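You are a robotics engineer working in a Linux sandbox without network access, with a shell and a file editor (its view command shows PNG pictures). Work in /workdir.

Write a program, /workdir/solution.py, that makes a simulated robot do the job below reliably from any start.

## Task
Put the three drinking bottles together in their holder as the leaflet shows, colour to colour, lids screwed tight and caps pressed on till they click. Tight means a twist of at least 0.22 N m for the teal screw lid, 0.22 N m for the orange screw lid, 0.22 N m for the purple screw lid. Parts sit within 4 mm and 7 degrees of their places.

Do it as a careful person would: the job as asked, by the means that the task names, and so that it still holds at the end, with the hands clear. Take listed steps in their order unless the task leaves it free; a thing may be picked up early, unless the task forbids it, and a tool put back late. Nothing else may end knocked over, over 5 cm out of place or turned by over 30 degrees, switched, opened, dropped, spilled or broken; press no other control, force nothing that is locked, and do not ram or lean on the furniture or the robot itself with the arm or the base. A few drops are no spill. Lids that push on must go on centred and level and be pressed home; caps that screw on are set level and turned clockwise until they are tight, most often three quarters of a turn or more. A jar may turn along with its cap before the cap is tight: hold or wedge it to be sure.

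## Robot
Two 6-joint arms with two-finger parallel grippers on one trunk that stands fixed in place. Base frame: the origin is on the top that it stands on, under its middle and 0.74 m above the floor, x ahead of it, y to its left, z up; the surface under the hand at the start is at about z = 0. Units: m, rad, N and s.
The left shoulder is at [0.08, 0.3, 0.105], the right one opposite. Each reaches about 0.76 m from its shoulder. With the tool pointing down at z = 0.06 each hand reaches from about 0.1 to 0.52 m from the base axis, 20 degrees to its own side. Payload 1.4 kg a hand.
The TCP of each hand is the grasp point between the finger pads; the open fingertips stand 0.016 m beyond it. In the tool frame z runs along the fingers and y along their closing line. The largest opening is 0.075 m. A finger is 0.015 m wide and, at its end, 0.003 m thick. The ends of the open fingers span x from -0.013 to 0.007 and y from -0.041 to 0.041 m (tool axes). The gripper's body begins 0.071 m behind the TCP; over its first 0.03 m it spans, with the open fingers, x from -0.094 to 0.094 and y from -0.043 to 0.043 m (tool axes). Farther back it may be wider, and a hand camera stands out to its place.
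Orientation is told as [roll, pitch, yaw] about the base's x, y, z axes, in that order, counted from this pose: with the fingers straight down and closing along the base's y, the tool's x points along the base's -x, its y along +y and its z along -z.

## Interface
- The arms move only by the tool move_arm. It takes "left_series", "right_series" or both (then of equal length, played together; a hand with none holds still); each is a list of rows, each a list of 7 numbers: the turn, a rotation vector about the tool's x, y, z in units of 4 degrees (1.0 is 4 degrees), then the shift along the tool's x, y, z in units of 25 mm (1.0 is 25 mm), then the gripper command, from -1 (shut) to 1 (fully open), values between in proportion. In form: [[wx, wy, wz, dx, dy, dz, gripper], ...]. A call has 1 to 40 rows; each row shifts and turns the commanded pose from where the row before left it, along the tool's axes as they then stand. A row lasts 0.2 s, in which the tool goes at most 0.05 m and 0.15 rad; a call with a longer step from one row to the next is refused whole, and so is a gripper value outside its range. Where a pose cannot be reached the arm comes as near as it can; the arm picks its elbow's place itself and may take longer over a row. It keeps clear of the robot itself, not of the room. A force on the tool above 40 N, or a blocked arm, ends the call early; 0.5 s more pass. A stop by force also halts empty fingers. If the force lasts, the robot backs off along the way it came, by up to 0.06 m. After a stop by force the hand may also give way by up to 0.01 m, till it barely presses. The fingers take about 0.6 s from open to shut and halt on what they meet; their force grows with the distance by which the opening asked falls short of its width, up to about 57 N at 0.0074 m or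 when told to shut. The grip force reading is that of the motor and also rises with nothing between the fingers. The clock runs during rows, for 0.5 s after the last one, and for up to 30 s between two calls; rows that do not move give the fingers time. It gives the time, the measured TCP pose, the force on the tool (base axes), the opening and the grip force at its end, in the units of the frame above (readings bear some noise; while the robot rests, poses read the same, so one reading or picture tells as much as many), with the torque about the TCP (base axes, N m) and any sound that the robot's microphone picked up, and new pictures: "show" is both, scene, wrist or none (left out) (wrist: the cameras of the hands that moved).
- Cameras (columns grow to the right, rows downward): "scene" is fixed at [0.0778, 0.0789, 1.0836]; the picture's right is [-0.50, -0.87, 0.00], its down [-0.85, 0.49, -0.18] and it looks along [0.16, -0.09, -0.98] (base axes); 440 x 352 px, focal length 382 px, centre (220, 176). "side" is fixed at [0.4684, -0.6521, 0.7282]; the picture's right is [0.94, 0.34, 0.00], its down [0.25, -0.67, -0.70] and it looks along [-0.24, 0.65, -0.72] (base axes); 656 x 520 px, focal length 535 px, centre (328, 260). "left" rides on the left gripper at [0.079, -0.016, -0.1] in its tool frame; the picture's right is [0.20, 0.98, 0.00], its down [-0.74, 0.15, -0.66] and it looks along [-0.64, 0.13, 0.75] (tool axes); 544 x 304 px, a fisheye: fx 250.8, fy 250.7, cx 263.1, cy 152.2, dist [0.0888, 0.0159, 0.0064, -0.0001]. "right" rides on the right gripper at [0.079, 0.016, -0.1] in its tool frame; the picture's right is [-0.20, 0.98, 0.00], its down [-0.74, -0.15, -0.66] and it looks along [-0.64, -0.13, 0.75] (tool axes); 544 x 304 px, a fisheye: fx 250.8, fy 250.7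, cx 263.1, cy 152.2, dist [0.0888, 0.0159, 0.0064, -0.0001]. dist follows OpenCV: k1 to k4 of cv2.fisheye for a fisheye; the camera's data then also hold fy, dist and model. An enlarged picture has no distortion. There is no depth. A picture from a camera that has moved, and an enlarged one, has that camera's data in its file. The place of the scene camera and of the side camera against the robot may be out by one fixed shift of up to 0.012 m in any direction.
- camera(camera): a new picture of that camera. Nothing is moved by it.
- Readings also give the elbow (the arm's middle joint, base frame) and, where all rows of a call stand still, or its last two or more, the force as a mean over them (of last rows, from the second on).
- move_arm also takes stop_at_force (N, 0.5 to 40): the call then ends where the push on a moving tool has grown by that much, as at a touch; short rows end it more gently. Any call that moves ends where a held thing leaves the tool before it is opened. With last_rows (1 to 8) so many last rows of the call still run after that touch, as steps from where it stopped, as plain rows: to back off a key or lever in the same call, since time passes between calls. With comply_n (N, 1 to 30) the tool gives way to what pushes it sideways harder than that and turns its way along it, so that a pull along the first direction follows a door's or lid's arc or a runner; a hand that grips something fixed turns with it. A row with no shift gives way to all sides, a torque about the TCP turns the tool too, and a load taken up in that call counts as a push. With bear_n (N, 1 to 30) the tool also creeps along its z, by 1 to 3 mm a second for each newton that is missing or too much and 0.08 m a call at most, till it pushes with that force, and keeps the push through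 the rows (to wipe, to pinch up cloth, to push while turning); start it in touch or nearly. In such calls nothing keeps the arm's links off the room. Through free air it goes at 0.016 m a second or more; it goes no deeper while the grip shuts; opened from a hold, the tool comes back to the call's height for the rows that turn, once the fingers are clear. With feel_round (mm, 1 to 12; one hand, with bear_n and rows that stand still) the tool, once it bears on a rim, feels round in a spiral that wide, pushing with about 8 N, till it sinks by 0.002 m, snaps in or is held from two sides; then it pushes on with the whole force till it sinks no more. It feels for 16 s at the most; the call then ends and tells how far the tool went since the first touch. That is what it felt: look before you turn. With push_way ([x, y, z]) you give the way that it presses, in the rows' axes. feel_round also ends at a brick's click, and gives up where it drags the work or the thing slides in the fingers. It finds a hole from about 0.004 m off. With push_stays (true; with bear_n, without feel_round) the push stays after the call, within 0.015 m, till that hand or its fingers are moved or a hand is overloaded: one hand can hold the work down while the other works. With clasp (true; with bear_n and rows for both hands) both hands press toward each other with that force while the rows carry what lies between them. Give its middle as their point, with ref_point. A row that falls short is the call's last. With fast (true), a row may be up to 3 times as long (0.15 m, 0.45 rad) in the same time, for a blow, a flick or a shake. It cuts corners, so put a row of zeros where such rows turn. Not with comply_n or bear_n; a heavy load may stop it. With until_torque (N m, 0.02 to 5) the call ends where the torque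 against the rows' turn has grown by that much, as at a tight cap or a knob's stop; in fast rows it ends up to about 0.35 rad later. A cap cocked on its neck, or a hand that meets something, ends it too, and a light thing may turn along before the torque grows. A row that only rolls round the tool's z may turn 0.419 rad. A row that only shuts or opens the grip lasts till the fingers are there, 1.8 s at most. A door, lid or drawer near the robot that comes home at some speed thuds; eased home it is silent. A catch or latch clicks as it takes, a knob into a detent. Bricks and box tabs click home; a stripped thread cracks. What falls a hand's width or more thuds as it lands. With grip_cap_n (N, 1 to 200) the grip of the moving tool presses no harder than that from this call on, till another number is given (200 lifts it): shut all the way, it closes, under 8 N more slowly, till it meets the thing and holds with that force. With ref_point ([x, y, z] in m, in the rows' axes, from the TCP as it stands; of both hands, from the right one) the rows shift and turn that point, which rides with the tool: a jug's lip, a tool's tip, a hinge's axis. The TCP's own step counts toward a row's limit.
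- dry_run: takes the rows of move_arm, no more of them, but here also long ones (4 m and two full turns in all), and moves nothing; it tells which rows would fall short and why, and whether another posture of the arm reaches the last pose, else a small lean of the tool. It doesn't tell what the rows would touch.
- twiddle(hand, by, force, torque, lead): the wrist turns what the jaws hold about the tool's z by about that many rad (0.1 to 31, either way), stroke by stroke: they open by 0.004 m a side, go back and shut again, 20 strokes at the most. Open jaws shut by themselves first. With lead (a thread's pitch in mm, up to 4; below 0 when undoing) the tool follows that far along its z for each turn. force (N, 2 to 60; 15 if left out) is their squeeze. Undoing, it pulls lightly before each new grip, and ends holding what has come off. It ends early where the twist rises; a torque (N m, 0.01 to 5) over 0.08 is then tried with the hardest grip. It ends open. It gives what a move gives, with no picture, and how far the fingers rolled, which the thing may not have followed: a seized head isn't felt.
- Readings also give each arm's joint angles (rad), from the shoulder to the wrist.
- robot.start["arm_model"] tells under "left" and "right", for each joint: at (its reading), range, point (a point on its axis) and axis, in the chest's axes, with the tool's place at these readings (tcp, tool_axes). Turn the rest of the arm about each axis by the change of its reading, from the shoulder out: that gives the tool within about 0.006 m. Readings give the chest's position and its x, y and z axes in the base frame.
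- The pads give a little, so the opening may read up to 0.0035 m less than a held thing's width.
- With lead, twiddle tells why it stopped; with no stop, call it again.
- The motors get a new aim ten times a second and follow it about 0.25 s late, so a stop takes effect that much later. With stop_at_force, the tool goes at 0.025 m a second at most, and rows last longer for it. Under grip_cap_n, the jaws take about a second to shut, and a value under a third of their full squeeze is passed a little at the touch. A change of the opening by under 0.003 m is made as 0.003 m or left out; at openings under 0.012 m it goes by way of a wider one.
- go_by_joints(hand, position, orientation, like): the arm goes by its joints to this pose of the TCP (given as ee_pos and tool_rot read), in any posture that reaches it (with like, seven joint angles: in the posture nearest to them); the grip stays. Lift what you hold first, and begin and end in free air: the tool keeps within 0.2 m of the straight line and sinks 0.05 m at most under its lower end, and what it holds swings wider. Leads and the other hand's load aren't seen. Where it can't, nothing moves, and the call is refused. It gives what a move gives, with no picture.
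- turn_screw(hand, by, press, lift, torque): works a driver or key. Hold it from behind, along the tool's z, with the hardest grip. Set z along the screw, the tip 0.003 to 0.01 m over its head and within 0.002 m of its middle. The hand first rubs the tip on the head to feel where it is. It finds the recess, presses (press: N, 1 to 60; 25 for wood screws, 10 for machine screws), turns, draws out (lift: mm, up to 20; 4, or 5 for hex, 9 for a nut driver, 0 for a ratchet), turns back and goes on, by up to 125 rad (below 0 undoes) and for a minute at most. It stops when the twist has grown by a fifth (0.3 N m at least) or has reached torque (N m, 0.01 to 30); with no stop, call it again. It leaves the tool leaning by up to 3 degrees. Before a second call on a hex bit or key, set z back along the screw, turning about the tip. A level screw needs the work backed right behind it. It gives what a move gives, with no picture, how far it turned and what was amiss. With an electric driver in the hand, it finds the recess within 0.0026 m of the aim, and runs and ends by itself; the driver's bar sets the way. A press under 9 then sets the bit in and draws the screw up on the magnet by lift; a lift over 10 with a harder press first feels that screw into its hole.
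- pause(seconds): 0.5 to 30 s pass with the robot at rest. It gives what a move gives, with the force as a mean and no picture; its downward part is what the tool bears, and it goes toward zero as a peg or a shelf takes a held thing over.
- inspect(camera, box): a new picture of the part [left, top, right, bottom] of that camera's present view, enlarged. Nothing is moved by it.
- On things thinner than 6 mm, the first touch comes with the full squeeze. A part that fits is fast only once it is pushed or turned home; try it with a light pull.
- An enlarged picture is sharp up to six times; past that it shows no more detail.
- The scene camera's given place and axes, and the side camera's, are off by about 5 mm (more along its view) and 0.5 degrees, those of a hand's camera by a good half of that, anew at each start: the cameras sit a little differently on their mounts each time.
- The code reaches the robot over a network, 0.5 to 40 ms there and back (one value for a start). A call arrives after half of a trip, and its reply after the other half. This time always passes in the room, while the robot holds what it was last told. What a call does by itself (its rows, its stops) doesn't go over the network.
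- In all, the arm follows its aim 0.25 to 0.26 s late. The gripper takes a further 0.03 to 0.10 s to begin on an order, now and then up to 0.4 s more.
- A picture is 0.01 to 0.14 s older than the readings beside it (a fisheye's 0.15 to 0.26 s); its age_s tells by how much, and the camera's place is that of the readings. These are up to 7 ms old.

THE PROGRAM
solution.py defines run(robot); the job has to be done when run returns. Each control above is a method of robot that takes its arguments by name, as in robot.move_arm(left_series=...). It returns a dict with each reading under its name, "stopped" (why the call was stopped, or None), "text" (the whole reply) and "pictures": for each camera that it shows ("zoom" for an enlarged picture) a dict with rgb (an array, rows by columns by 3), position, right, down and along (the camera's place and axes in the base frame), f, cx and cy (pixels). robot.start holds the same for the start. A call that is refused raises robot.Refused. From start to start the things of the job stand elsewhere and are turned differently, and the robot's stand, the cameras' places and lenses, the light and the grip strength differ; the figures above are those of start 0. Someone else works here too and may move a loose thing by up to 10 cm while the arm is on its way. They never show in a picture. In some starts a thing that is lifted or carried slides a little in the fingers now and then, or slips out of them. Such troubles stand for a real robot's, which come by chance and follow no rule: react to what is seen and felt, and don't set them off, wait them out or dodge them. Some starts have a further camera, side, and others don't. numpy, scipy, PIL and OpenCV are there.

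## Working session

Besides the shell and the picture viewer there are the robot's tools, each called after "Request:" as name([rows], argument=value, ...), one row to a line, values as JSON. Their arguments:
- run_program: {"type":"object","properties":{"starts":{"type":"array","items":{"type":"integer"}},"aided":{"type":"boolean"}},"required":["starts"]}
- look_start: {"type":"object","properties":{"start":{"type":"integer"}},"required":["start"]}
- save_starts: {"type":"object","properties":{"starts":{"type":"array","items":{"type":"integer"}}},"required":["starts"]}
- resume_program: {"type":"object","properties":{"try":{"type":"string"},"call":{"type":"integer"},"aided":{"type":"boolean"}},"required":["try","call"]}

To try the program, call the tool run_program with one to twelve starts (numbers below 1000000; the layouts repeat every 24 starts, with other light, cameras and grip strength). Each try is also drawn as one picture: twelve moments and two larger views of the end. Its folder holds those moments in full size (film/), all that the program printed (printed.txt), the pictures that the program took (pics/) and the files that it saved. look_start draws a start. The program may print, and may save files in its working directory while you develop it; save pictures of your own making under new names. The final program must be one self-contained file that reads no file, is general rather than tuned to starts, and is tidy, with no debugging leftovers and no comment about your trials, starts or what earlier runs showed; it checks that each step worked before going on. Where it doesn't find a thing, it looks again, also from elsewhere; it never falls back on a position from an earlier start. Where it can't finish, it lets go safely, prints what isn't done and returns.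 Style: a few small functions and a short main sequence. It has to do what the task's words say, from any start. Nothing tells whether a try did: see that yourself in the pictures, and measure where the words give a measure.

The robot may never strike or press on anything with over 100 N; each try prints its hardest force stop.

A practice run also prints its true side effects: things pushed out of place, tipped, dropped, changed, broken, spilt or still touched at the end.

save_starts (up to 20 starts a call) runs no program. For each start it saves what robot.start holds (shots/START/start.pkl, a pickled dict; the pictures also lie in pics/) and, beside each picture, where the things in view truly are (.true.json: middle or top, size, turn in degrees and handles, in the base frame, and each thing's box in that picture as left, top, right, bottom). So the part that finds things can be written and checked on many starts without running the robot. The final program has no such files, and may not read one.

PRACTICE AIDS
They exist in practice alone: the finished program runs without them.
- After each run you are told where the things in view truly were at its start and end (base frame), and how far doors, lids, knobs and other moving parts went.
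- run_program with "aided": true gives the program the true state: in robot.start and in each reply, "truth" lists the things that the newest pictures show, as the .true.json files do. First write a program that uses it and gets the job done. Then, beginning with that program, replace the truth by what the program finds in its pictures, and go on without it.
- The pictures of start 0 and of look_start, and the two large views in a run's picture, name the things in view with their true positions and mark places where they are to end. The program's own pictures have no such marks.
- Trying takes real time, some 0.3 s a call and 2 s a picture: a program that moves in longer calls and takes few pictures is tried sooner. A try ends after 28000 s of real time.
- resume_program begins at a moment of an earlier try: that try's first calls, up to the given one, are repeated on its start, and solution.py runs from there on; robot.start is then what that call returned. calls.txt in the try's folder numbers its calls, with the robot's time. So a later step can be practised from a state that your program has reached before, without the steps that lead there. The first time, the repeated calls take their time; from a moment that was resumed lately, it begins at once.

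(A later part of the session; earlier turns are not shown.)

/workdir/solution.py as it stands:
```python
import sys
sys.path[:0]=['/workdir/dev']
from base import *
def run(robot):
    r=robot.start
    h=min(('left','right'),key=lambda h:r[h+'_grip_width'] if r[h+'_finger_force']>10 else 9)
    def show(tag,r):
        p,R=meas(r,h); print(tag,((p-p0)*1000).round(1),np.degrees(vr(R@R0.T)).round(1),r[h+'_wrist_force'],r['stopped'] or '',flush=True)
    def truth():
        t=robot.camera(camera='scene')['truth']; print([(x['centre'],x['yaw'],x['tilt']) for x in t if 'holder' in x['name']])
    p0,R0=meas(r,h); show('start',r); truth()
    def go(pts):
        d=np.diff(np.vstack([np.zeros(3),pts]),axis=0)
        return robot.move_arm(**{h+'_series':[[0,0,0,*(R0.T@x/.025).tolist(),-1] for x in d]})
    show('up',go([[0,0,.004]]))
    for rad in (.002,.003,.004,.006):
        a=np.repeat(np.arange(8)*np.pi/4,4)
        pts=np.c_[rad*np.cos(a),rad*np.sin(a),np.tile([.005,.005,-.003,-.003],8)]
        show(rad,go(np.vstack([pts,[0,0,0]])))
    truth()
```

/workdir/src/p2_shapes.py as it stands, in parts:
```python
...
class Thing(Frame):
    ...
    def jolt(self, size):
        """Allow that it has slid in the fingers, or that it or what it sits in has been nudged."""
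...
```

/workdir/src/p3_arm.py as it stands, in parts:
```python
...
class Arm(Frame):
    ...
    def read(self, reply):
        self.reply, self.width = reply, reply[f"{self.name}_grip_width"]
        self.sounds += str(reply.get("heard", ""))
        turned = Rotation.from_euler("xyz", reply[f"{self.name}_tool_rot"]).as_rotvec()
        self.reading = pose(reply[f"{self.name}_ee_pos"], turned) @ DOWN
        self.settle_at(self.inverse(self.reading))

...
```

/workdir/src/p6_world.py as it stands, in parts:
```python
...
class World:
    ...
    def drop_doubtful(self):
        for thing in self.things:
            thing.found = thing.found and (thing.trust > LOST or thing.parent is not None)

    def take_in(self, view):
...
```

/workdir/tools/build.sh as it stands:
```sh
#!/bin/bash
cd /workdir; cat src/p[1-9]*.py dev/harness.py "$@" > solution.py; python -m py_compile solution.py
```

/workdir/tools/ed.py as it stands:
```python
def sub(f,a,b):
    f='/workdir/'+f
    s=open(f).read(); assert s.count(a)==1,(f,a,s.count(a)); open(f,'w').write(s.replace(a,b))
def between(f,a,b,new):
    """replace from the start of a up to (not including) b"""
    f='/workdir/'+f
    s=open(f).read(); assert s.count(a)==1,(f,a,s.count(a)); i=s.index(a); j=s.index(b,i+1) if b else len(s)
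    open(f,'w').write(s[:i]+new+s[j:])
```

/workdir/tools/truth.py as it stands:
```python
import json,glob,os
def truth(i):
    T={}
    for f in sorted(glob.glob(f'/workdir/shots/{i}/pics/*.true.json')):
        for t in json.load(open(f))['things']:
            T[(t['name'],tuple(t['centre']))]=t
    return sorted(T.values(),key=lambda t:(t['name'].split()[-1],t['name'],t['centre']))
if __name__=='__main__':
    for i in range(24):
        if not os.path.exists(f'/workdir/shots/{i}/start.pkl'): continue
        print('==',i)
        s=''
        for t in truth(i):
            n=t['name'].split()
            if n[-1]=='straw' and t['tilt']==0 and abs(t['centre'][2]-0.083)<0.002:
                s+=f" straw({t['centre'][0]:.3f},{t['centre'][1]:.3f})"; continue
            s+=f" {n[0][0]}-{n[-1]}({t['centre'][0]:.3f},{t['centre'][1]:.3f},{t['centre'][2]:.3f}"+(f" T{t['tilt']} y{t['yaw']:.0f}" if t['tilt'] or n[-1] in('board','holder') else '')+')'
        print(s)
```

```bash
cd /workdir; cat src/p8_skills.py src/p9_main.py; cat dev/full.py dev/harness.py dev/load.py dev/t_x.py
```

```text
# ---------------------------------------------------------------------------------------------- handling

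def reach_for(world, arm, part, anchor, grip):
    """Bring the open fingers round a part, with two looks on the way; the grip is given in the anchor's axes."""
    planned = anchor.pose()
    arm.set_fingers(opening_for(part))
    travel(world, arm, arm.joints_for(planned @ grip @ slide(Z, -STAND_OFF)))
    for back in (0.025, 0):
        shown = world.look_at(arm, [part], part.hull())[part]
        if not shown or any(t.found and t.trust < LOST and not t.parent for t in world.needed):
            world.look_round(arm, part)
            raise Trouble(f"the {part.name} or a thing beside it does not show where it was")
        goal = spun_like(anchor.pose(), planned) @ grip
        if arm.glide(goal @ slide(Z, -back)):
            raise Trouble(f"the hand met something on its way to the {part.name}")
    arm.settle_on(goal)


def holds(arm, part):
    return arm.width > max(HOLDS[part.kind].least - 9 * MM, 3 * MM)


def close_on(arm, part):
    arm.set_fingers(0)
    note("width", arm.width, arm.reply[f"{arm.name}_finger_force"])
    if not holds(arm, part) or arm.width > HOLDS[part.kind].most + 5 * MM:
        part.doubt()
        raise Trouble(f"the fingers closed to {arm.width / MM:.0f} mm on the {part.name}")


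def pick(world, arm, part, grip):
    """Grip a part and lift it. From then on it rides with the tool, centred between the fingers."""
    reach_for(world, arm, part, part, grip)
    close_on(arm, part)
    if part.shape is SHAPES["sleeved straw"]:
        sleeve = Thing(world.belief, "sleeve")
        sleeve.reset(part.pose(), spread(1, 1))
        part.shape, sleeve.found, sleeve.trust = SHAPES["straw"], True, SURE
        world.things.append(sleeve)
    held = inv(arm.tool.pose()) @ part.pose()
    centre = carry(held, inv(held)[2, 3] * Z[None])[0]
    held = pose(centre * [1, 0, 1], np.cross(held[:3, 2], held[:3, 2] * [1, 0, 1])) @ pose(-centre) @ held
    part.reset(held, spread(0, 0), arm.tool)
    part.loosen_in(arm.tool.pose(), spread([2, 0.6, 2], [1.5, 2.5, 1.5]))
    arm.load, arm.tries = part, 0
    carry_to(arm, slide(Z, LIFT) @ part.pose())


def carry_to(arm, T, **options):
    """Move the held part along a straight line to a pose."""
    stopped = arm.glide(spun_like(T, arm.load.pose()) @ inv(arm.load.local), **options)
    if not holds(arm, arm.load):
        raise Trouble(f"the {arm.load.name} slipped out of the fingers")
    if stopped:
        raise Trouble(f"the {arm.load.name} met something: {stopped}")


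def bring_over(world, arm, T, costs, rise):
    """Carry the held part to a point over a pose, turned as the costs favour."""
    travel(world, arm, arm.joints_for(slide(Z, rise) @ T @ SPINS[costs.argmin()] @ inv(arm.load.local)))


def misfit(part, T):
    """How far a part is beside and above a pose, and how far it leans from it."""
    here = inv(T) @ part.pose()
    return norm(here[:2, 3]), here[2, 3], angle_between(here[:3, 2], Z)


def watch(world, arm, *others):
    """Look at the held part, which may have slid in the fingers, and at what lies round its foot."""
    part = arm.load
    part.jolt(0.5)
    shown = world.look_at(arm, [part, *others], part.pose()[:3, 3] + 0.04 * grid(*[(-1, 1)] * 3))
    if not shown[part]:
        part.jolt(10)
        shown = world.look_at(arm, [part, *others], part.hull())
    if not shown[part]:
        raise Trouble(f"the {part.name} does not show in the fingers")
    return shown


def line_up(world, arm, place, height, tolerance):
    """Hold the part about that high over its place, and correct and look until it is centred and level."""
    part = arm.load
    for _ in range(5):
        for sink in np.linspace(3 * MM, 0, 5):
            carry_to(arm, place.pose(height + sink))
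            beside, above, _ = misfit(part, place.pose())
            if beside < 0.7 * tolerance and -3 * MM < above - height < 5 * MM:
                break
        watch(world, arm, place.seat)
        beside, above, lean = misfit(part, place.pose())
        note("line up", np.array([beside / MM, above / MM, lean / DEG]))
        if beside < tolerance and lean < 1.2 * DEG:
            return


def peck(arm, behind, radius):
    """Tap a part that sticks on a rim round a small circle; the arm's aim lies behind lower than the tool."""
    taps = radius * radial(np.repeat(around(8), 4)) + np.outer(np.tile([1, 1, -7, -7], 8) * MM, Z)
    arm.follow(arm.joints_for(pose(np.vstack([taps, -4 * MM * Z]) + behind * Z) @ arm.tool.pose()))


def ease_in(arm, place, height, step):
    """Lower the held part to a height over its place in steps, each of which centres it anew. How low it got."""
    above, behind = misfit(arm.load, place.pose())[1], 0
    for radius in (2.5 * MM, 4 * MM, None):
        while above > height + MM and behind < 0.011:
            aim = max(above - max(3 * MM, min(step, (above - height) / 2)), height - MM)
            carry_to(arm, place.pose(aim))
            above = misfit(arm.load, place.pose())[1]
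            behind += above - aim
        if above < height + 3 * MM:
            break
        note("peck", above / MM, radius)
        peck(arm, behind, radius) if radius else carry_to(arm, place.pose(above + behind))
        above, behind = misfit(arm.load, place.pose())[1], 4 * MM
    return above


def touch_down(arm, T):
    """Lower the held part a little beyond a pose, so that it bears lightly on what it meets, and ease off."""
    carry_to(arm, slide(Z, -6 * MM) @ T, push=downward(0), spacing=0.012)
    arm.follow([arm.q], push=downward(0))


def insert(world, arm, place):
    """Line the held part up with its place and lower it in; where it lands on the rim, try anew."""
    part, seat, heights = arm.load, place.seat, SEATS[arm.load.kind]
    seat.jolt(0.5)
    seat.trust = SURE
    if not watch(world, arm, seat)[seat] and seat.trust < SURE / 2:
        seat.doubt()
        raise Trouble(f"the {seat.name} does not show where it was")
    if heights.clear - heights.fit > 8 * MM:
        line_up(world, arm, place, heights.clear + 6 * MM, 2.5 * MM)
    trial = max(heights.fit - 0.01, heights.leave + MM * (part.kind == "cap"))
    for _ in range(4):
        line_up(world, arm, place, heights.fit + 4 * MM, heights.play)
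        ease_in(arm, place, trial, 3 * MM)
        seat.jolt(0.5)
        watch(world, arm, seat)
        beside, above, lean = misfit(part, place.pose())
        note("trial", np.array([beside / MM, above / MM, lean / DEG]), truth_of(part.kind))
        entered = above < (heights.fit + trial) / 2
        if entered and ease_in(arm, place, heights.leave + 3 * MM, heights.fit / 10) < heights.leave + 8 * MM:
            return touch_down(arm, place.pose(heights.leave))
    raise Trouble(f"the {part.name} does not go in")


def open_and_leave(arm):
    arm.set_fingers(arm.gape)
    arm.glide(arm.tool.pose() @ slide(Z, -STAND_OFF), partly=True)


def let_go(arm, local, parent=None):
    """Open the fingers and back away along them; the part is expected to settle at that pose."""
    part, arm.load = arm.load, None
    part.reset(local, spread(1.5, 1.5), parent)
    open_and_leave(arm)


def confirm(world, arm, place, highest):
    """See that the part which the hand has left sits at its place, in doubt also from elsewhere.

    If it does not, it counts as loose again.
    """
    part, expected = place.part, place.part.local
    world.holder.jolt(1)
    for doubt in (0, 1.5, 4, 8):
        if doubt:
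            part.reset(expected, spread(doubt, 1.5 * doubt), place.seat)
            arm = move_to_face(world, part)
        shown = world.look_at(arm, [part, place.seat], part.hull())[part]
        beside, above, lean = misfit(part, place.pose())
        note("confirm", part.name, shown > 0.45, np.array([beside / MM, above / MM, lean / DEG]), truth_of(part.kind))
        if shown > 0.45 and beside < 4 * MM and above < highest and lean < 6 * DEG:
            part.local = slide(Z, max(-above - MM, 0)) @ part.local
            return
    place.part, part.mishaps = None, part.mishaps + 1
    part.attach(None) if shown else world.lose(part)
    raise Trouble(f"the {part.name} does not sit at its place")


def set_aside(world, arm, place):
    """Put the held part down on the bare table, where a new grip can take it on to its place."""
    part, grip = arm.load, inv(arm.load.local)[None]
    T = plan_stopover(world, part, [Take(0, arm, grip)], place)[2]
    part.mishaps += 1
    if T is None:
        raise Trouble(f"no place to put the {part.name} down")
    note("set aside", T[:3, 2:].T)
    bring_over(world, arm, T, table_costs(world, part, T, arm, grip), LIFT)
    with contextlib.suppress(Trouble):
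        watch(world, arm)
    carry_to(arm, slide(Z, 8 * MM) @ T)
    touch_down(arm, T)
    let_go(arm, part.pose())
    part.doubt()


def draw_back(world, arm):
    """After trouble, give up a load that has slipped, and leave a tight spot."""
    slipped = arm.load and not holds(arm, arm.load)
    if slipped:
        world.lose(arm.load)
        arm.load = None
    if not arm.load:
        arm.set_fingers(arm.gape)
    for _ in range(5):
        if clearance(world, arm, arm.q[None], arm.width, arm.carried())[0] < PATH_MARGIN:
            here = arm.tool.pose()
            arm.glide(slide(Z, 0.03) @ here if arm.load or slipped else here @ slide(Z, -0.03), partly=True)


# ---------------------------------------------------------------------------------------------- fastening

TIGHT, FREE_TURNS, MOST_TURNS = 0.3, 2.3, 7


def twist_once(arm, path, push):
    """One clockwise stroke under a push; returns the twist at its end, by the torque read and the wrist's lag."""
    stopped = arm.follow(path, push=downward(push), rest=2)
    lag = Rotation.from_matrix((arm.reading @ inv(arm.frames(path[-1])[-1]))[:3, :3]).as_rotvec()[2]
    twist = (arm.reply[f"{arm.name}_torque"][2] + STIFFNESS[-1] * lag) / 2
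    arm.follow([arm.q] if stopped else path[-1:], push=downward(0))
    if stopped:
        raise Trouble(f"the stroke was stopped: {stopped}")
    return twist


def screw_tight(world, place):
    """Turn a lid stroke by stroke till the twist stays high; a firm push keeps the bottle from turning along."""
    lid, bottle = place.part, place.seat
    arm, stroke = plan_stroke(world, lid)
    note("stroke", arm.name, len(stroke), stroke[0][:3, 2])
    reach_for(world, arm, lid, bottle, stroke[0])
    poses, twists = bottle.pose() @ stroke, [0]
    path = arm.joints_for(poses)
    for turns in np.arange(0, MOST_TURNS, (len(stroke) - 1) / len(SPINS)):
        close_on(arm, lid)
        twists.append(twist_once(arm, path, LID_PUSH if turns > FREE_TURNS or max(twists) > TIGHT / 2 else 8))
        note("twist", round(turns, 2), round(twists[-1], 3))
        if min(twists[-2:]) > TIGHT:
            break
        arm.set_fingers(arm.gape)
        arm.follow(path[::-1])
        arm.settle_on(poses[0])
    lid.reset(place.local @ slide(Z, 2 * MM), spread([1, 1, 4], 1), bottle)
    open_and_leave(arm)
    confirm(world, arm, place, highest=8 * MM)
    if min(twists[-2:]) < TIGHT or misfit(lid, place.pose())[1] > 3 * MM:
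        raise Trouble(f"the {lid.name} is not tight")


def press_home(arm):
    """Press the gripped cap down, harder each time, as far as the arm allows. True if it clicks."""
    q = arm.q
    for force in (CAP_PUSH, 22, 30):
        if "snap" not in arm.sounds and (force == CAP_PUSH or arm.give(q, force) < 1):
            arm.follow(np.linspace(q, arm.strained(q, downward(force)), 5)[1:], rest=2, push=downward(0))
            arm.follow([q], push=downward(0))
    return "snap" in arm.sounds


def press_again(world, place):
    """Grip a cap that has not clicked with the arm that can press hardest there, and press it home."""
    cap = place.part
    _, arm, grip = best_take(ways_to_take(world, cap, cap.pose()),
                             lambda arm, grips: hold_costs(world, arm, cap, cap.pose(), grips, 0, 22))
    if arm is None:
        raise Trouble(f"no room to press the {cap.name}")
    reach_for(world, arm, cap, cap, grip)
    arm.sounds = ""
    close_on(arm, cap)
    clicked = press_home(arm)
    open_and_leave(arm)
    confirm(world, arm, place, highest=4 * MM)
    if not clicked:
        raise Trouble(f"the {cap.name} does not click")


# ---------------------------------------------------------------------------------------------- the job

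MOST_TRIES = 14


def suits(part, place):
    return part.found and part.colour in (None, place.colour) and not isinstance(part.parent, Thing)


def plan_fetch(world, kind, places):
    """The part that is easiest to bring to one of the places, by a stopover if need be, and how to take it."""
    ways = {part: ways_to_take(world, part, part.pose(), (0, 6 * MM, -6 * MM)) for part in world.parts[kind]
            if any(suits(part, place) for place in places)}
    pairs = [(part, place) for part in ways for place in places if ways[part] and suits(part, place)]
    takes = [best_take(ways[part], functools.partial(seat_costs, world, part, place)) for part, place in pairs]
    best = cheapest((take.cost, take, part) for take, (part, _) in zip(takes, pairs))
    for part, place in pairs:
        if best[0] > min(way.cost.min() for way in ways[part]) + 6:
            cost, take, _ = plan_stopover(world, part, ways[part], place)
            best = cheapest([best, (cost + 1, take, part)])
    if not np.isfinite(best[0]):
        for part in ways:
            part.doubt()
            world.look_closely(move_to_face(world, part), part)
        raise Trouble(f"no {kind} is to be seen and reached")
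    note("plan", best[2].name, best[0], best[1].arm.name, best[1].grip[:3, 2:].T.ravel(), best[2].pose()[:3, 2:].T.ravel())
    return best[1:]


def fetch(world, kind, places):
    take, part = plan_fetch(world, kind, places)
    try:
        pick(world, take.arm, part, take.grip)
    except Trouble:
        part.mishaps += 1
        raise
    return take.arm


def deliver(world, arm, places):
    """Put the held part in the best of its places, or down for a new grip if this one suits none."""
    part, seat = arm.load, SEATS[arm.load.kind]
    choices = [(seat_costs(world, part, place, arm, inv(part.local)[None]), place) for place in places if suits(part, place)]
    costs, place = min(choices, key=lambda choice: choice[0].min())
    arm.tries += 1
    if not np.isfinite(costs.min()) or arm.tries % 3 == 0:
        return set_aside(world, arm, place)
    costs += min(arm.tries - 1, 3) * world.random.random(costs.shape)
    bring_over(world, arm, place.pose(), costs, seat.clear + 0.03)
    arm.sounds = ""
    insert(world, arm, place)
    fast = press_home(arm) if part.kind == "cap" else part.kind != "lid"
    place.part, rest = part, seat.leave * (part.kind == "lid")
    let_go(arm, place.local @ slide(Z, rest), place.seat)
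    confirm(world, arm, place, highest=rest + 3.5 * MM)
    place.done = fast


def advance(world, kind, places):
    """Do the next thing for one step of the leaflet: fasten a part that is in place, or bring the next one."""
    survey(world)
    placed = next((place for place in places if place.part), None)
    if placed:
        {"lid": screw_tight, "cap": press_again}.get(kind, lambda *_: None)(world, placed)
        placed.done = True
    else:
        deliver(world, next((arm for arm in world.arms if arm.load), None) or fetch(world, kind, places), places)


def attempt(world, action, *arguments):
    """Run an action; after trouble, bring the hands into the clear. True if there was none."""
    try:
        action(world, *arguments)
        return True
    except (Trouble, world.robot.Refused) as trouble:
        print(f"Trouble: {trouble}.")
        note("TROUBLE", trouble)
    for arm in world.arms:
        with contextlib.suppress(Trouble, world.robot.Refused):
            draw_back(world, arm)
    return False


def clear_hands(world):
    for arm in world.arms:
        if arm.load:
            set_aside(world, arm, None)
    park(world, *world.arms)


def unfold(world):
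    for arm in world.arms:
        stops = [arm.q, arm.q - 0.6 * np.eye(6)[1], arm.parked * [0, 1, 1, 1, 1, 1], arm.parked]
        arm.follow(np.vstack([arm.sweep(a, b, 0.04) for a, b in zip(stops, stops[1:])]))


def assemble(world):
    """Go through the leaflet's steps; a second round takes up what could not be done at first."""
    for kind, places in 2 * list(world.places.items()):
        for _ in range(MOST_TRIES):
            if any(place.is_open() for place in places):
                checkpoint(world, f"{kind}_{len(ROBOT.log) - 1 + ROBOT.base}")
                attempt(world, advance, kind, [place for place in places if place.is_open()])
        any(attempt(world, clear_hands) for _ in range(3))
    undone = [place.name for places in world.places.values() for place in places if not place.done]
    print("Not done: " + ", ".join(undone) if undone else "All three bottles are put together.")
def run(robot):
    robot = start_dev(robot)
    try:
        world = World(robot)
        locate_cameras(world)
        unfold(world)
        assemble(world)
    finally:
        end_dev()


# ---- development harness
import sys, pickle, io, time, os
sys.path[:0] = ['/workdir/dev', '/workdir/tools']
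from base import Rec
from dbg import short, overlay
np.set_printoptions(precision=4, suppress=True, linewidth=200)
LOG = open('notes.txt', 'a')
ROBOT = None
def note(*a):
    if a[0] == 'TROUBLE':
        ROBOT.troubles = getattr(ROBOT, 'troubles', 0) + 1 if 'troubles' in ROBOT.__dict__ else 1
        if ROBOT.troubles > MAX_TROUBLES: print(*a, file=LOG, flush=True); raise SystemError('too many troubles')
    print(f'[{len(ROBOT.log) - 1 + ROBOT.base}]', *a, file=LOG, flush=True)
class _P(pickle.Pickler):
    def persistent_id(s, o):
        if o is ROBOT: return ('robot', 0)
        if isinstance(o, type) and globals().get(o.__name__) is o and o.__module__ == __name__: return ('cls', o.__name__)
        if isinstance(o, Shape): return ('shape', [k for k, v in SHAPES.items() if v is o][0])
        if isinstance(o, Fit): return ('none', 0)
class _U(pickle.Unpickler):
    def persistent_load(s, p): return {'robot': lambda: ROBOT, 'cls': lambda: globals()[p[1]], 'shape': lambda: SHAPES.get(p[1], SHAPES['next job']), 'none': lambda: None}[p[0]]()
def checkpoint(world, tag, *extra):
    n = len(ROBOT.log) - 1 + ROBOT.base
    _P(open(f'ck_{tag}.pkl', 'wb')).dump((n, ROBOT.start, world, extra)); note('checkpoint', tag)
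def restore(path):
    n, start, world, extra = _U(open(path, 'rb')).load(); ROBOT.base = n; ROBOT.start = start
    for a in world.arms: a.aim = getattr(a, 'aim', a.reading)
    return (world, *extra)
_follow_things = World.follow_things
os.makedirs('ov', exist_ok=True)
def _ft(self, view, first=()):
    for t in self.things: t.fit = None
    r = _follow_things(self, view, first)
    cam = 'scene' if view.camera is self.scene else 'hand'
    note('  see', cam, ' '.join(f"{short(t)}{'' if r.get(t) else '!'}:{t.fit.quality * 100:.0f}" if t.fit else f'{short(t)}:{"hid" if r.get(t) is None else "none"}' for t in self.things if t.fit or t in first))
    cv2.imwrite(f'ov/{len(ROBOT.log) - 1 + ROBOT.base:04d}.jpg', overlay(view, 1))
    return r
World.follow_things = _ft
_take_in = World.take_in
def _ti(self, view):
    before = {t for t in self.things if t.found}
    _take_in(self, view)
    after = {t for t in self.things if t.found}
    if before != after:
        note('  found', *[f'{short(t)}{t.middle().round(3)}z{t.pose()[2, 2]:.2f}' for t in after - before], 'lost', *map(short, before - after), 'missing', *[short(t) for t in self.needed if not t.found])
        cv2.imwrite(f'ov/{len(ROBOT.log) - 1 + ROBOT.base:04d}.jpg', overlay(view, 1))
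World.take_in = _ti
_follow = Arm.follow
def _fo(self, path, rest=1, **o):
    r = _follow(self, path, rest, **o)
    if len(path) or r or 'sound' in self.reply['text']:
        path = path if len(path) else [self.q]
        e = step_between(self.frames(path[-1])[-1], self.reading); R = self.reading[:3, :3]
        note('  move', self.name, len(path), 'err', (R @ e[:3] / MM).round(1), (R @ e[3:] / DEG).round(1), 'F', self.reply[self.name + '_wrist_force'], 'T', self.reply[self.name + '_torque'], 'w', self.width, 'push' if o.get('push') is not None else '', [l[:110] for l in self.reply['text'].split('\n') if not l.startswith(('clock', 'left', 'right', 'chest', 'stops so'))] or '')
    return r
Arm.follow = _fo
def start_dev(robot):
    global ROBOT
    ROBOT = Rec(robot); ROBOT.base = 0
    return ROBOT
def end_dev():
    slim = [(n, k, {a: b for a, b in r.items() if a != 'pictures'} if i and not KEEP else r, dt) for i, (n, k, r, dt) in enumerate(ROBOT.log)]
    pickle.dump(slim, open('log.pkl', 'wb'))
KEEP = False
MAX_TROUBLES = 8

def truth_of(*names):
    for n, k, r, _ in ROBOT.log[::-1]:
        if 'truth' in r and r.get('pictures'):
            return [(t['name'], t['centre'], t['yaw'], t['tilt']) for t in r['truth'] if any(x in t['name'] for x in names)]
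"""offline loader: exec the src modules + harness in this namespace"""
import sys, glob, os, tempfile, time, pickle, json
sys.path[:0] = ['/workdir/dev', '/workdir/tools']
os.makedirs('/tmp/w', exist_ok=True); os.chdir('/tmp/w')
exec(''.join(open(f).read() for f in sorted(glob.glob('/workdir/' + os.environ.get('SRC', 'src') + '/p[1-9]*.py'))) + open('/workdir/dev/harness.py').read())
class _R:
    log = [0]; base = 0; start = None
    class Refused(Exception): pass
ROBOT = _R()
from truth import truth
from dbg import nearest, report
def note(*a):
    if not os.environ.get("QUIET"): print("   ", *a)

class Stop(BaseException): pass
class Replay:
    """returns the logged replies of a run, whatever is asked"""
    class Refused(Exception): pass
    def __init__(s, run):
        s.dir = f'/workdir/runs/{run}'; s.L = pickle.load(open(s.dir + '/log.pkl', 'rb'))
        s.start = s.L[0][2]; s.base = 0; s.until = 10 ** 9
        files = sorted((f for f in glob.glob(s.dir + '/pics/*.png') if not os.path.basename(f).startswith('000')), key=lambda f: int(os.path.basename(f).split('_')[0]))
        calls = [i for i, l in enumerate(s.L) if l[0] in ('inspect', 'camera')]
        assert len(files) == len(calls), (len(files), len(calls))
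        s.files = dict(zip(calls, files))
    def picture(s, i):
        p = json.load(open(s.files[i][:-3] + 'json')); p['rgb'] = cv2.imread(s.files[i])[..., ::-1].copy()
        return p
    def __getattr__(s, n):
        if n.startswith('__') or n == 'troubles': raise AttributeError(n)
        def f(**k):
            i = len(s.log)
            if i > s.until: raise Stop
            name, _, r, _ = s.L[i]
            if name != n: print('diverged at', i, name, n); raise Stop
            if i in s.files: r = dict(r, pictures={'zoom' if n == 'inspect' else k['camera']: s.picture(i)})
            s.log.append((n, k, r, 0)); return r
        return f
VIEWS = {}
_vi = View.__init__
def _vinit(self, world, picture, camera, offset):
    _vi(self, world, picture, camera, offset)
    if picture is not ROBOT.start['pictures'].get('scene') and all(picture is not p for p in ROBOT.start['pictures'].values()):
        VIEWS['last'] = self
        if len(ROBOT.log) - 1 == VIEWS.get('stop'): raise Stop
View.__init__ = _vinit
def replay(run, until, view=False, ck=None):
    """the world as it stood after call `until` (with view: just as that call's picture came in)"""
    global ROBOT
    ROBOT = Replay(run)
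    cks = {int(f.split('_')[-1][:-4]): f for f in glob.glob(ROBOT.dir + '/ck_*_*.pkl')}
    n = max(k for k in cks if k < until) if ck is None else ck
    w, = restore(cks[n]); ROBOT.base = 0; ROBOT.log = ROBOT.L[:n + 1]; ROBOT.until = until
    VIEWS['stop'] = until if view else None
    kind = os.path.basename(cks[n]).split('_')[1]
    try:
        kinds = list(w.places)
        for kind in kinds[kinds.index(kind):]:
            while any(p.is_open() for p in w.places[kind]): attempt(w, advance, kind, [p for p in w.places[kind] if p.is_open()])
            attempt(w, clear_hands)
    except Stop: pass
    VIEWS['stop'] = None
    return w
def sig(t, other=None):
    H = t.jacobian_against(other); return np.sqrt(np.diag(H @ t.belief.P @ H.T)) / spread(1, 1)
def show(view, name='m', sc=1):
    cv2.imwrite(f'/workdir/view/{name}.png', overlay(view, sc))
exec(open('/workdir/dev/load.py').read())
ROBOT=Replay('025_start4'); w,=restore(ROBOT.dir+'/ck_straw_863.pkl'); ROBOT.base=0; ROBOT.log=ROBOT.L[:864]
w.jolt_loose(5)
try: survey(w)
except Stop: pass
for p in w.parts['straw']: print(p.found,p.parent,p.middle(),p.pose()[:3,2],sig(p).round(1),p.trust)
v=VIEWS['last']; p=w.parts['straw'][1]
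c=v.pixels(p.middle()[None])[0].astype(int); im=overlay(v,3)
cv2.imwrite('/workdir/view/m.png',im[3*c[1]-400:3*c[1]+400,3*c[0]-400:3*c[0]+400])
w.floor=BOARD
try: plan_fetch(w,'straw',[pl for pl in w.places['straw'] if pl.is_open()])
except Trouble as e: print(e)
checkpoint(w,'x')
```

```bash
cd /workdir; export OMP_NUM_THREADS=1 OPENBLAS_NUM_THREADS=1; PYTHONPATH=tools python - <<'E'
from ed import *
sub('src/p6_world.py','''        for thing in self.things:
            if not thing.parent:
                thing.jolt(size)''','''        for thing in self.things:
            if not thing.parent:
                thing.jolt(min(size, 1) if thing.kind == "sleeve" else size)''')
E
time python dev/t_x.py; cat dev/t_plan.py
```

```text
      move right 14 err [ 2.2 -1.8 -1.4] [-0.2  0.1 -0.1] F [0.9, 0.1, -0.9] T [0.0, 0.0, -0.04] w 0.0279  
      see scene H:79 tB:36 oB:67 pB!:27 tL:62 oL:37 pL:70 S:71 S:65 tC:69 oC:75 pC:77 U:72 U:70 U:70 V:36 V:38
      found S[ 0.477 -0.176  0.011]z0.01 lost missing
      move right 1 err [-0.6  0.   0.3] [ 0.2 -0.   0.4] F [-0.2, -0.2, 1.4] T [0.04, 0.02, 0.01] w 0.0279  
True None [ 0.4537 -0.1919  0.0831] [0.0088 0.0014 1.    ] [0.8 1.6 2.5 0.6 0.3 3.5] 0.45
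True None [ 0.4771 -0.1756  0.0105] [-0.1275  0.9918  0.0071] [4.1 0.9 1.9 0.3 1.2 1.5] 0.345194692362286
True <__main__.Thing object at 0x7f6cc9377350> [0.3498 0.0216 0.0934] [0.0105 0.0061 0.9999] [1.1 1.4 2.8 0.5 0.4 2.3] 0.45
    plan straw 1.3257309997852245 right [ 0.9325  0.3166 -0.1736  0.      0.      0.145 ] [ 0.0088  0.0014  1.      0.453  -0.192   0.0081]
    checkpoint x
import json, sys, pickle, glob, time, os
sys.path[:0] = ['/workdir/dev', '/workdir/tools']
exec(''.join(open(f).read() for f in sorted(glob.glob('/workdir/src/p[1-9]*.py'))))
from truth import truth
from dbg import short
np.set_printoptions(precision=2, suppress=True, linewidth=200)
LAST = [0]
def note(*a): LAST[0] = a
def make(i, seed=0):
    rng = np.random.default_rng(seed + i)
    class R: start = pickle.load(open(f'/workdir/shots/{i}/start.pkl', 'rb'))
    w = World(R); T = truth(i)
    for a in w.arms: a.q = a.parked
    H = next((np.array(t['centre'][:2] + [0]) for t in T if 'holder' in t['name']), None)
    st = np.array([t['centre'] for t in T if t['name'] == 'white straw']).mean(0)
    if H is None: H = np.array([.34 if st[0] > .43 else .29, round((st[1] + .29 - .008) / .05) * .05 + .008, 0])
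    w.holder.reset(pose(H), spread(1, 1)); w.holder.found = True; w.mark_out()
    for t in T:
        kind = t['name'].split()[-1]
        if kind not in w.parts: continue
        p = next(p for p in w.parts[kind] if not p.found and (not p.colour or t['name'].startswith(p.colour)))
        yaw = rng.uniform(0, 7)
        if t['tilt'] > 5:
            if t['tilt'] > 45: yaw = (t['yaw'] + 90) * DEG + np.pi * seed
        p.reset(pose(t['centre']) @ spin(Z, yaw) @ spin(Y, t['tilt'] * DEG) @ pose(-p.shape.middle), spread(1, 1)); p.found = True
    xs, ys = (np.arange(a, b, 0.01) for a, b in zip(*w.table)); cells = grid(xs, ys, [0])
    plain = np.ones(len(cells), bool)
    for c, h in ((H + [.028, .29, 0], (.115, .14)), (H + [.028, -.29, 0], (.115, .14)), (H, (.055, .14))):
        plain &= (np.abs(cells - c)[:, :2] > h).any(1)
    plain &= (cells[:, 0] > 0.02) & ~((np.abs(np.abs(cells[:, 1]) - 0.3) < 0.06) & (cells[:, 0] < 0.27))
    room = cv2.distanceTransform(np.pad(plain.reshape(len(xs), -1), 1).astype(np.uint8), cv2.DIST_L2, 5)
    w.bare = cells, 0.01 * room[1:-1, 1:-1].ravel(); w.floor = BOARD
    return w
def pick(world, arm, part, grip):
    arm.load = part; part.reset(inv(grip), spread(0, 0), arm.tool)
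if __name__ == '__main__':
  for i in map(int, sys.argv[1:]):
    if i % 24 == 22: continue
    w = make(i % 24, i // 24); out = f'{i} H{w.holder.middle()[:2]}'; t0 = time.time()
    for kind, places in w.places.items():
        for n in range(7):
            op = [p for p in places if p.is_open()]
            if not op: break
            try: arm = fetch(w, kind, op)
            except Trouble as e:
                out += f' **{kind} {e}'
                for p in op: p.done = True
                break
            part = arm.load
            costs, place = min([(seat_costs(w, part, pl, arm, inv(part.local)[None]), pl) for pl in op if suits(part, pl)], key=lambda c: c[0].min())
            tilt = np.degrees(np.arctan2(inv(part.local)[0, 2] ** 2 + inv(part.local)[1, 2] ** 2, -inv(part.local)[2, 2]))
            if np.isfinite(costs.min()):
                out += f' {short(part)}{arm.name[0]}{LAST[0][2]:.1f}'
                part.reset(place.local, spread(0, 0), place.seat); place.done = True; arm.load = None
                if kind == 'straw': part.shape = SHAPES['straw']
                if kind == 'lid':
                    try: a, s = plan_stroke(w, part); out += f'[{a.name[0]}{len(s)}]'
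                    except Trouble: out += '[**]'
            else:
                g = inv(part.local)[None]
                c, _, T = plan_stopover(w, part, [Take(0, arm, g)], place)
                if T is None: out += ' **nostop'; place.done = True; part.lose = 1; arm.load = None; part.found = False; continue
                out += f' ({short(part)}{arm.name[0]} via {T[:2, 3]} z{T[2, 2]:.0f} {c:.1f})'
                part.reset(T, spread(0, 0)); arm.load = None
    print(out, f'{time.time() - t0:.0f}s', flush=True)
real	0m10.777s
user	0m10.184s
sys	0m0.444s
```

```bash
cd /workdir; export OMP_NUM_THREADS=1 OPENBLAS_NUM_THREADS=1; (timeout 560 python dev/t_plan.py $(seq 0 23) > /tmp/p0.txt 2>&1 &) ; timeout 560 python dev/t_plan.py $(seq 24 47) > /tmp/p1.txt 2>&1; sleep 5; cat /tmp/p0.txt /tmp/p1.txt
```

```text
0 H[0.34 0.01] tBl0.0 pBl2.3 oBl4.5 Kl0.2 Kr0.2 Kl0.5 oLr0.2[l12] pLr0.3[r16] tLr0.1[l17] Sr0.9 Sr1.4 Sr1.6 oCr0.9 tCr1.2 pCr5.5 57s
1 H[0.34 0.16] pBl0.0 oBl0.0 (tBl via [0.15 0.21] z0 6.7) tBl1.0 Kr0.2 Kl0.3 Kl0.7 tLl0.1[l17] pLr0.1[l16] oLl0.4[l17] Sr1.0 Sl1.5 Sl1.7 oCl0.6 pCl0.6 tCl0.9 73s
2 H[0.34 0.06] tBl0.0 pBl0.0 oBl4.3 Kr0.2 Kl0.3 Kl0.4 pLr0.2[r15] tLr0.2[l16] (oLr via [ 0.17 -0.15] z1 0.4) oLl0.3[l16] Sl0.9 Sr0.9 Sr0.9 oCl0.6 pCr0.6 tCl1.9 70s
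3 H[0.34 0.01] oBl0.0 pBl0.0 tBl1.6 Kr0.2 Kl0.2 Kl0.5 tLr0.2[l17] oLr0.3[l12] pLr0.1[r16] Sr0.9 Sr0.9 Sr1.3 oCl0.6 pCr0.7 tCr2.1 56s
4 H[0.34 0.11] pBl0.0 oBl0.0 (tBl via [0.22 0.15] z0 8.7) tBl6.5 Kl0.5 Kl0.6 Kl6.6 oLr0.2[l17] tLr0.5[l16] pLr1.7[l12] Sr0.9 Sr1.3 Sl1.7 pCl0.6 tCl0.8 oCl0.8 77s
5 H[0.34 0.01] oBl0.0 tBl0.0 pBl0.0 Kr0.2 Kl0.3 Kr0.5 oLr0.3[l12] pLr0.4[r16] tLr0.1[l17] Sr0.9 Sr0.9 Sr0.9 pCr0.7 oCr0.8 tCr1.1 57s
6 H[ 0.34 -0.09] oBl0.0 tBl0.0 pBl0.1 Kr0.2 Kr0.2 Kl0.2 tLr0.2[r12] pLr0.1[r16] oLr0.3[r17] Sl1.5 Sr1.7 Sr1.7 pCr0.5 oCr0.7 tCr3.2 65s
7 H[0.29 0.21] pBl0.0 tBl0.0 oBl4.4 Kl0.2 Kl0.3 Kl5.0 pLr0.1[l16] oLr0.7[l16] (tLr via [0.15 0.08] z1 0.3) tLl0.3[l15] Sr0.9 Sr1.5 Sr3.0 pCl0.5 oCl0.5 tCl0.7 88s
24 H[0.34 0.01] tBl0.0 pBl0.5 oBl2.6 Kr0.2 Kl0.2 Kl0.5 oLr0.2[l12] tLr0.3[l17] pLr0.1[r16] Sr0.9 Sr1.4 Sr1.6 oCr0.7 tCr1.1 pCr5.5 57s
25 H[0.34 0.16] pBl0.0 oBl0.0 tBl6.4 Kr0.2 Kl0.3 Kl0.6 tLl0.1[l17] pLr0.1[l16] oLr0.3[l17] Sr1.0 Sl1.5 Sl1.7 oCl0.6 tCl0.6 pCl0.6 63s
26 H[0.34 0.06] tBl0.0 pBl0.0 oBl8.4 Kr0.2 Kl0.3 Kl0.5 pLr0.1[r15] tLr0.2[l16] oLr3.2[l16] Sl0.9 Sr0.9 Sl0.9 oCl0.6 pCr0.6 tCr1.5 65s
27 H[0.34 0.01] oBl0.0 pBl0.0 (tBl via [0.09 0.05] z0 3.8) tBr1.1 Kr0.2 Kl0.2 Kl0.5 tLr0.2[l17] oLr0.3[l12] pLr0.1[r16] Sr0.9 Sr0.9 Sr1.3 oCl0.6 pCr0.7 tCr2.1 64s
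28 H[0.34 0.11] pBl0.0 oBl0.0 tBl1.6 Kl0.5 Kl0.6 Kl8.0 oLr0.2[l17] tLr0.5[l16] (pLr via [0.23 0.1 ] z1 0.3) pLl0.3[l12] Sr0.9 Sr1.3 Sl1.7 pCl0.6 oCl0.6 tCl0.8 72s
29 H[0.34 0.01] oBl0.0 tBl0.0 pBl0.0 Kr0.2 Kl0.3 Kr0.6 oLr0.3[l12] pLr0.4[r16] tLr0.1[l17] Sr0.9 Sr0.9 Sr0.9 pCr0.7 oCr0.8 tCr1.1 58s
30 H[ 0.34 -0.09] oBl0.0 tBl0.0 pBl0.1 Kr0.2 Kr0.2 Kl0.2 tLr0.3[r12] pLr0.1[r16] oLl0.4[r17] Sl1.4 Sr1.6 Sr1.7 pCr0.5 oCr0.7 tCr3.1 63s
31 H[0.29 0.21] pBl0.0 tBl0.0 oBl2.8 Kl0.2 Kl0.3 Kl3.5 pLr0.1[l16] oLl0.7[l16] (tLr via [0.15 0.08] z1 0.3) tLl0.3[l15] Sr0.9 Sr1.5 Sr3.0 pCl0.5 oCl0.5 tCl0.6 86s
```

```bash
cd /workdir; tools/build.sh dev/full.py; rm -rf src_030; cp -r src src_030; python -c "import ast;ast.parse(open('solution.py').read())"; df -h /workdir | tail -1; du -sh runs
```

```text
/dev/vda        252G  6.9G   75G   9% /
5.2G	runs
```

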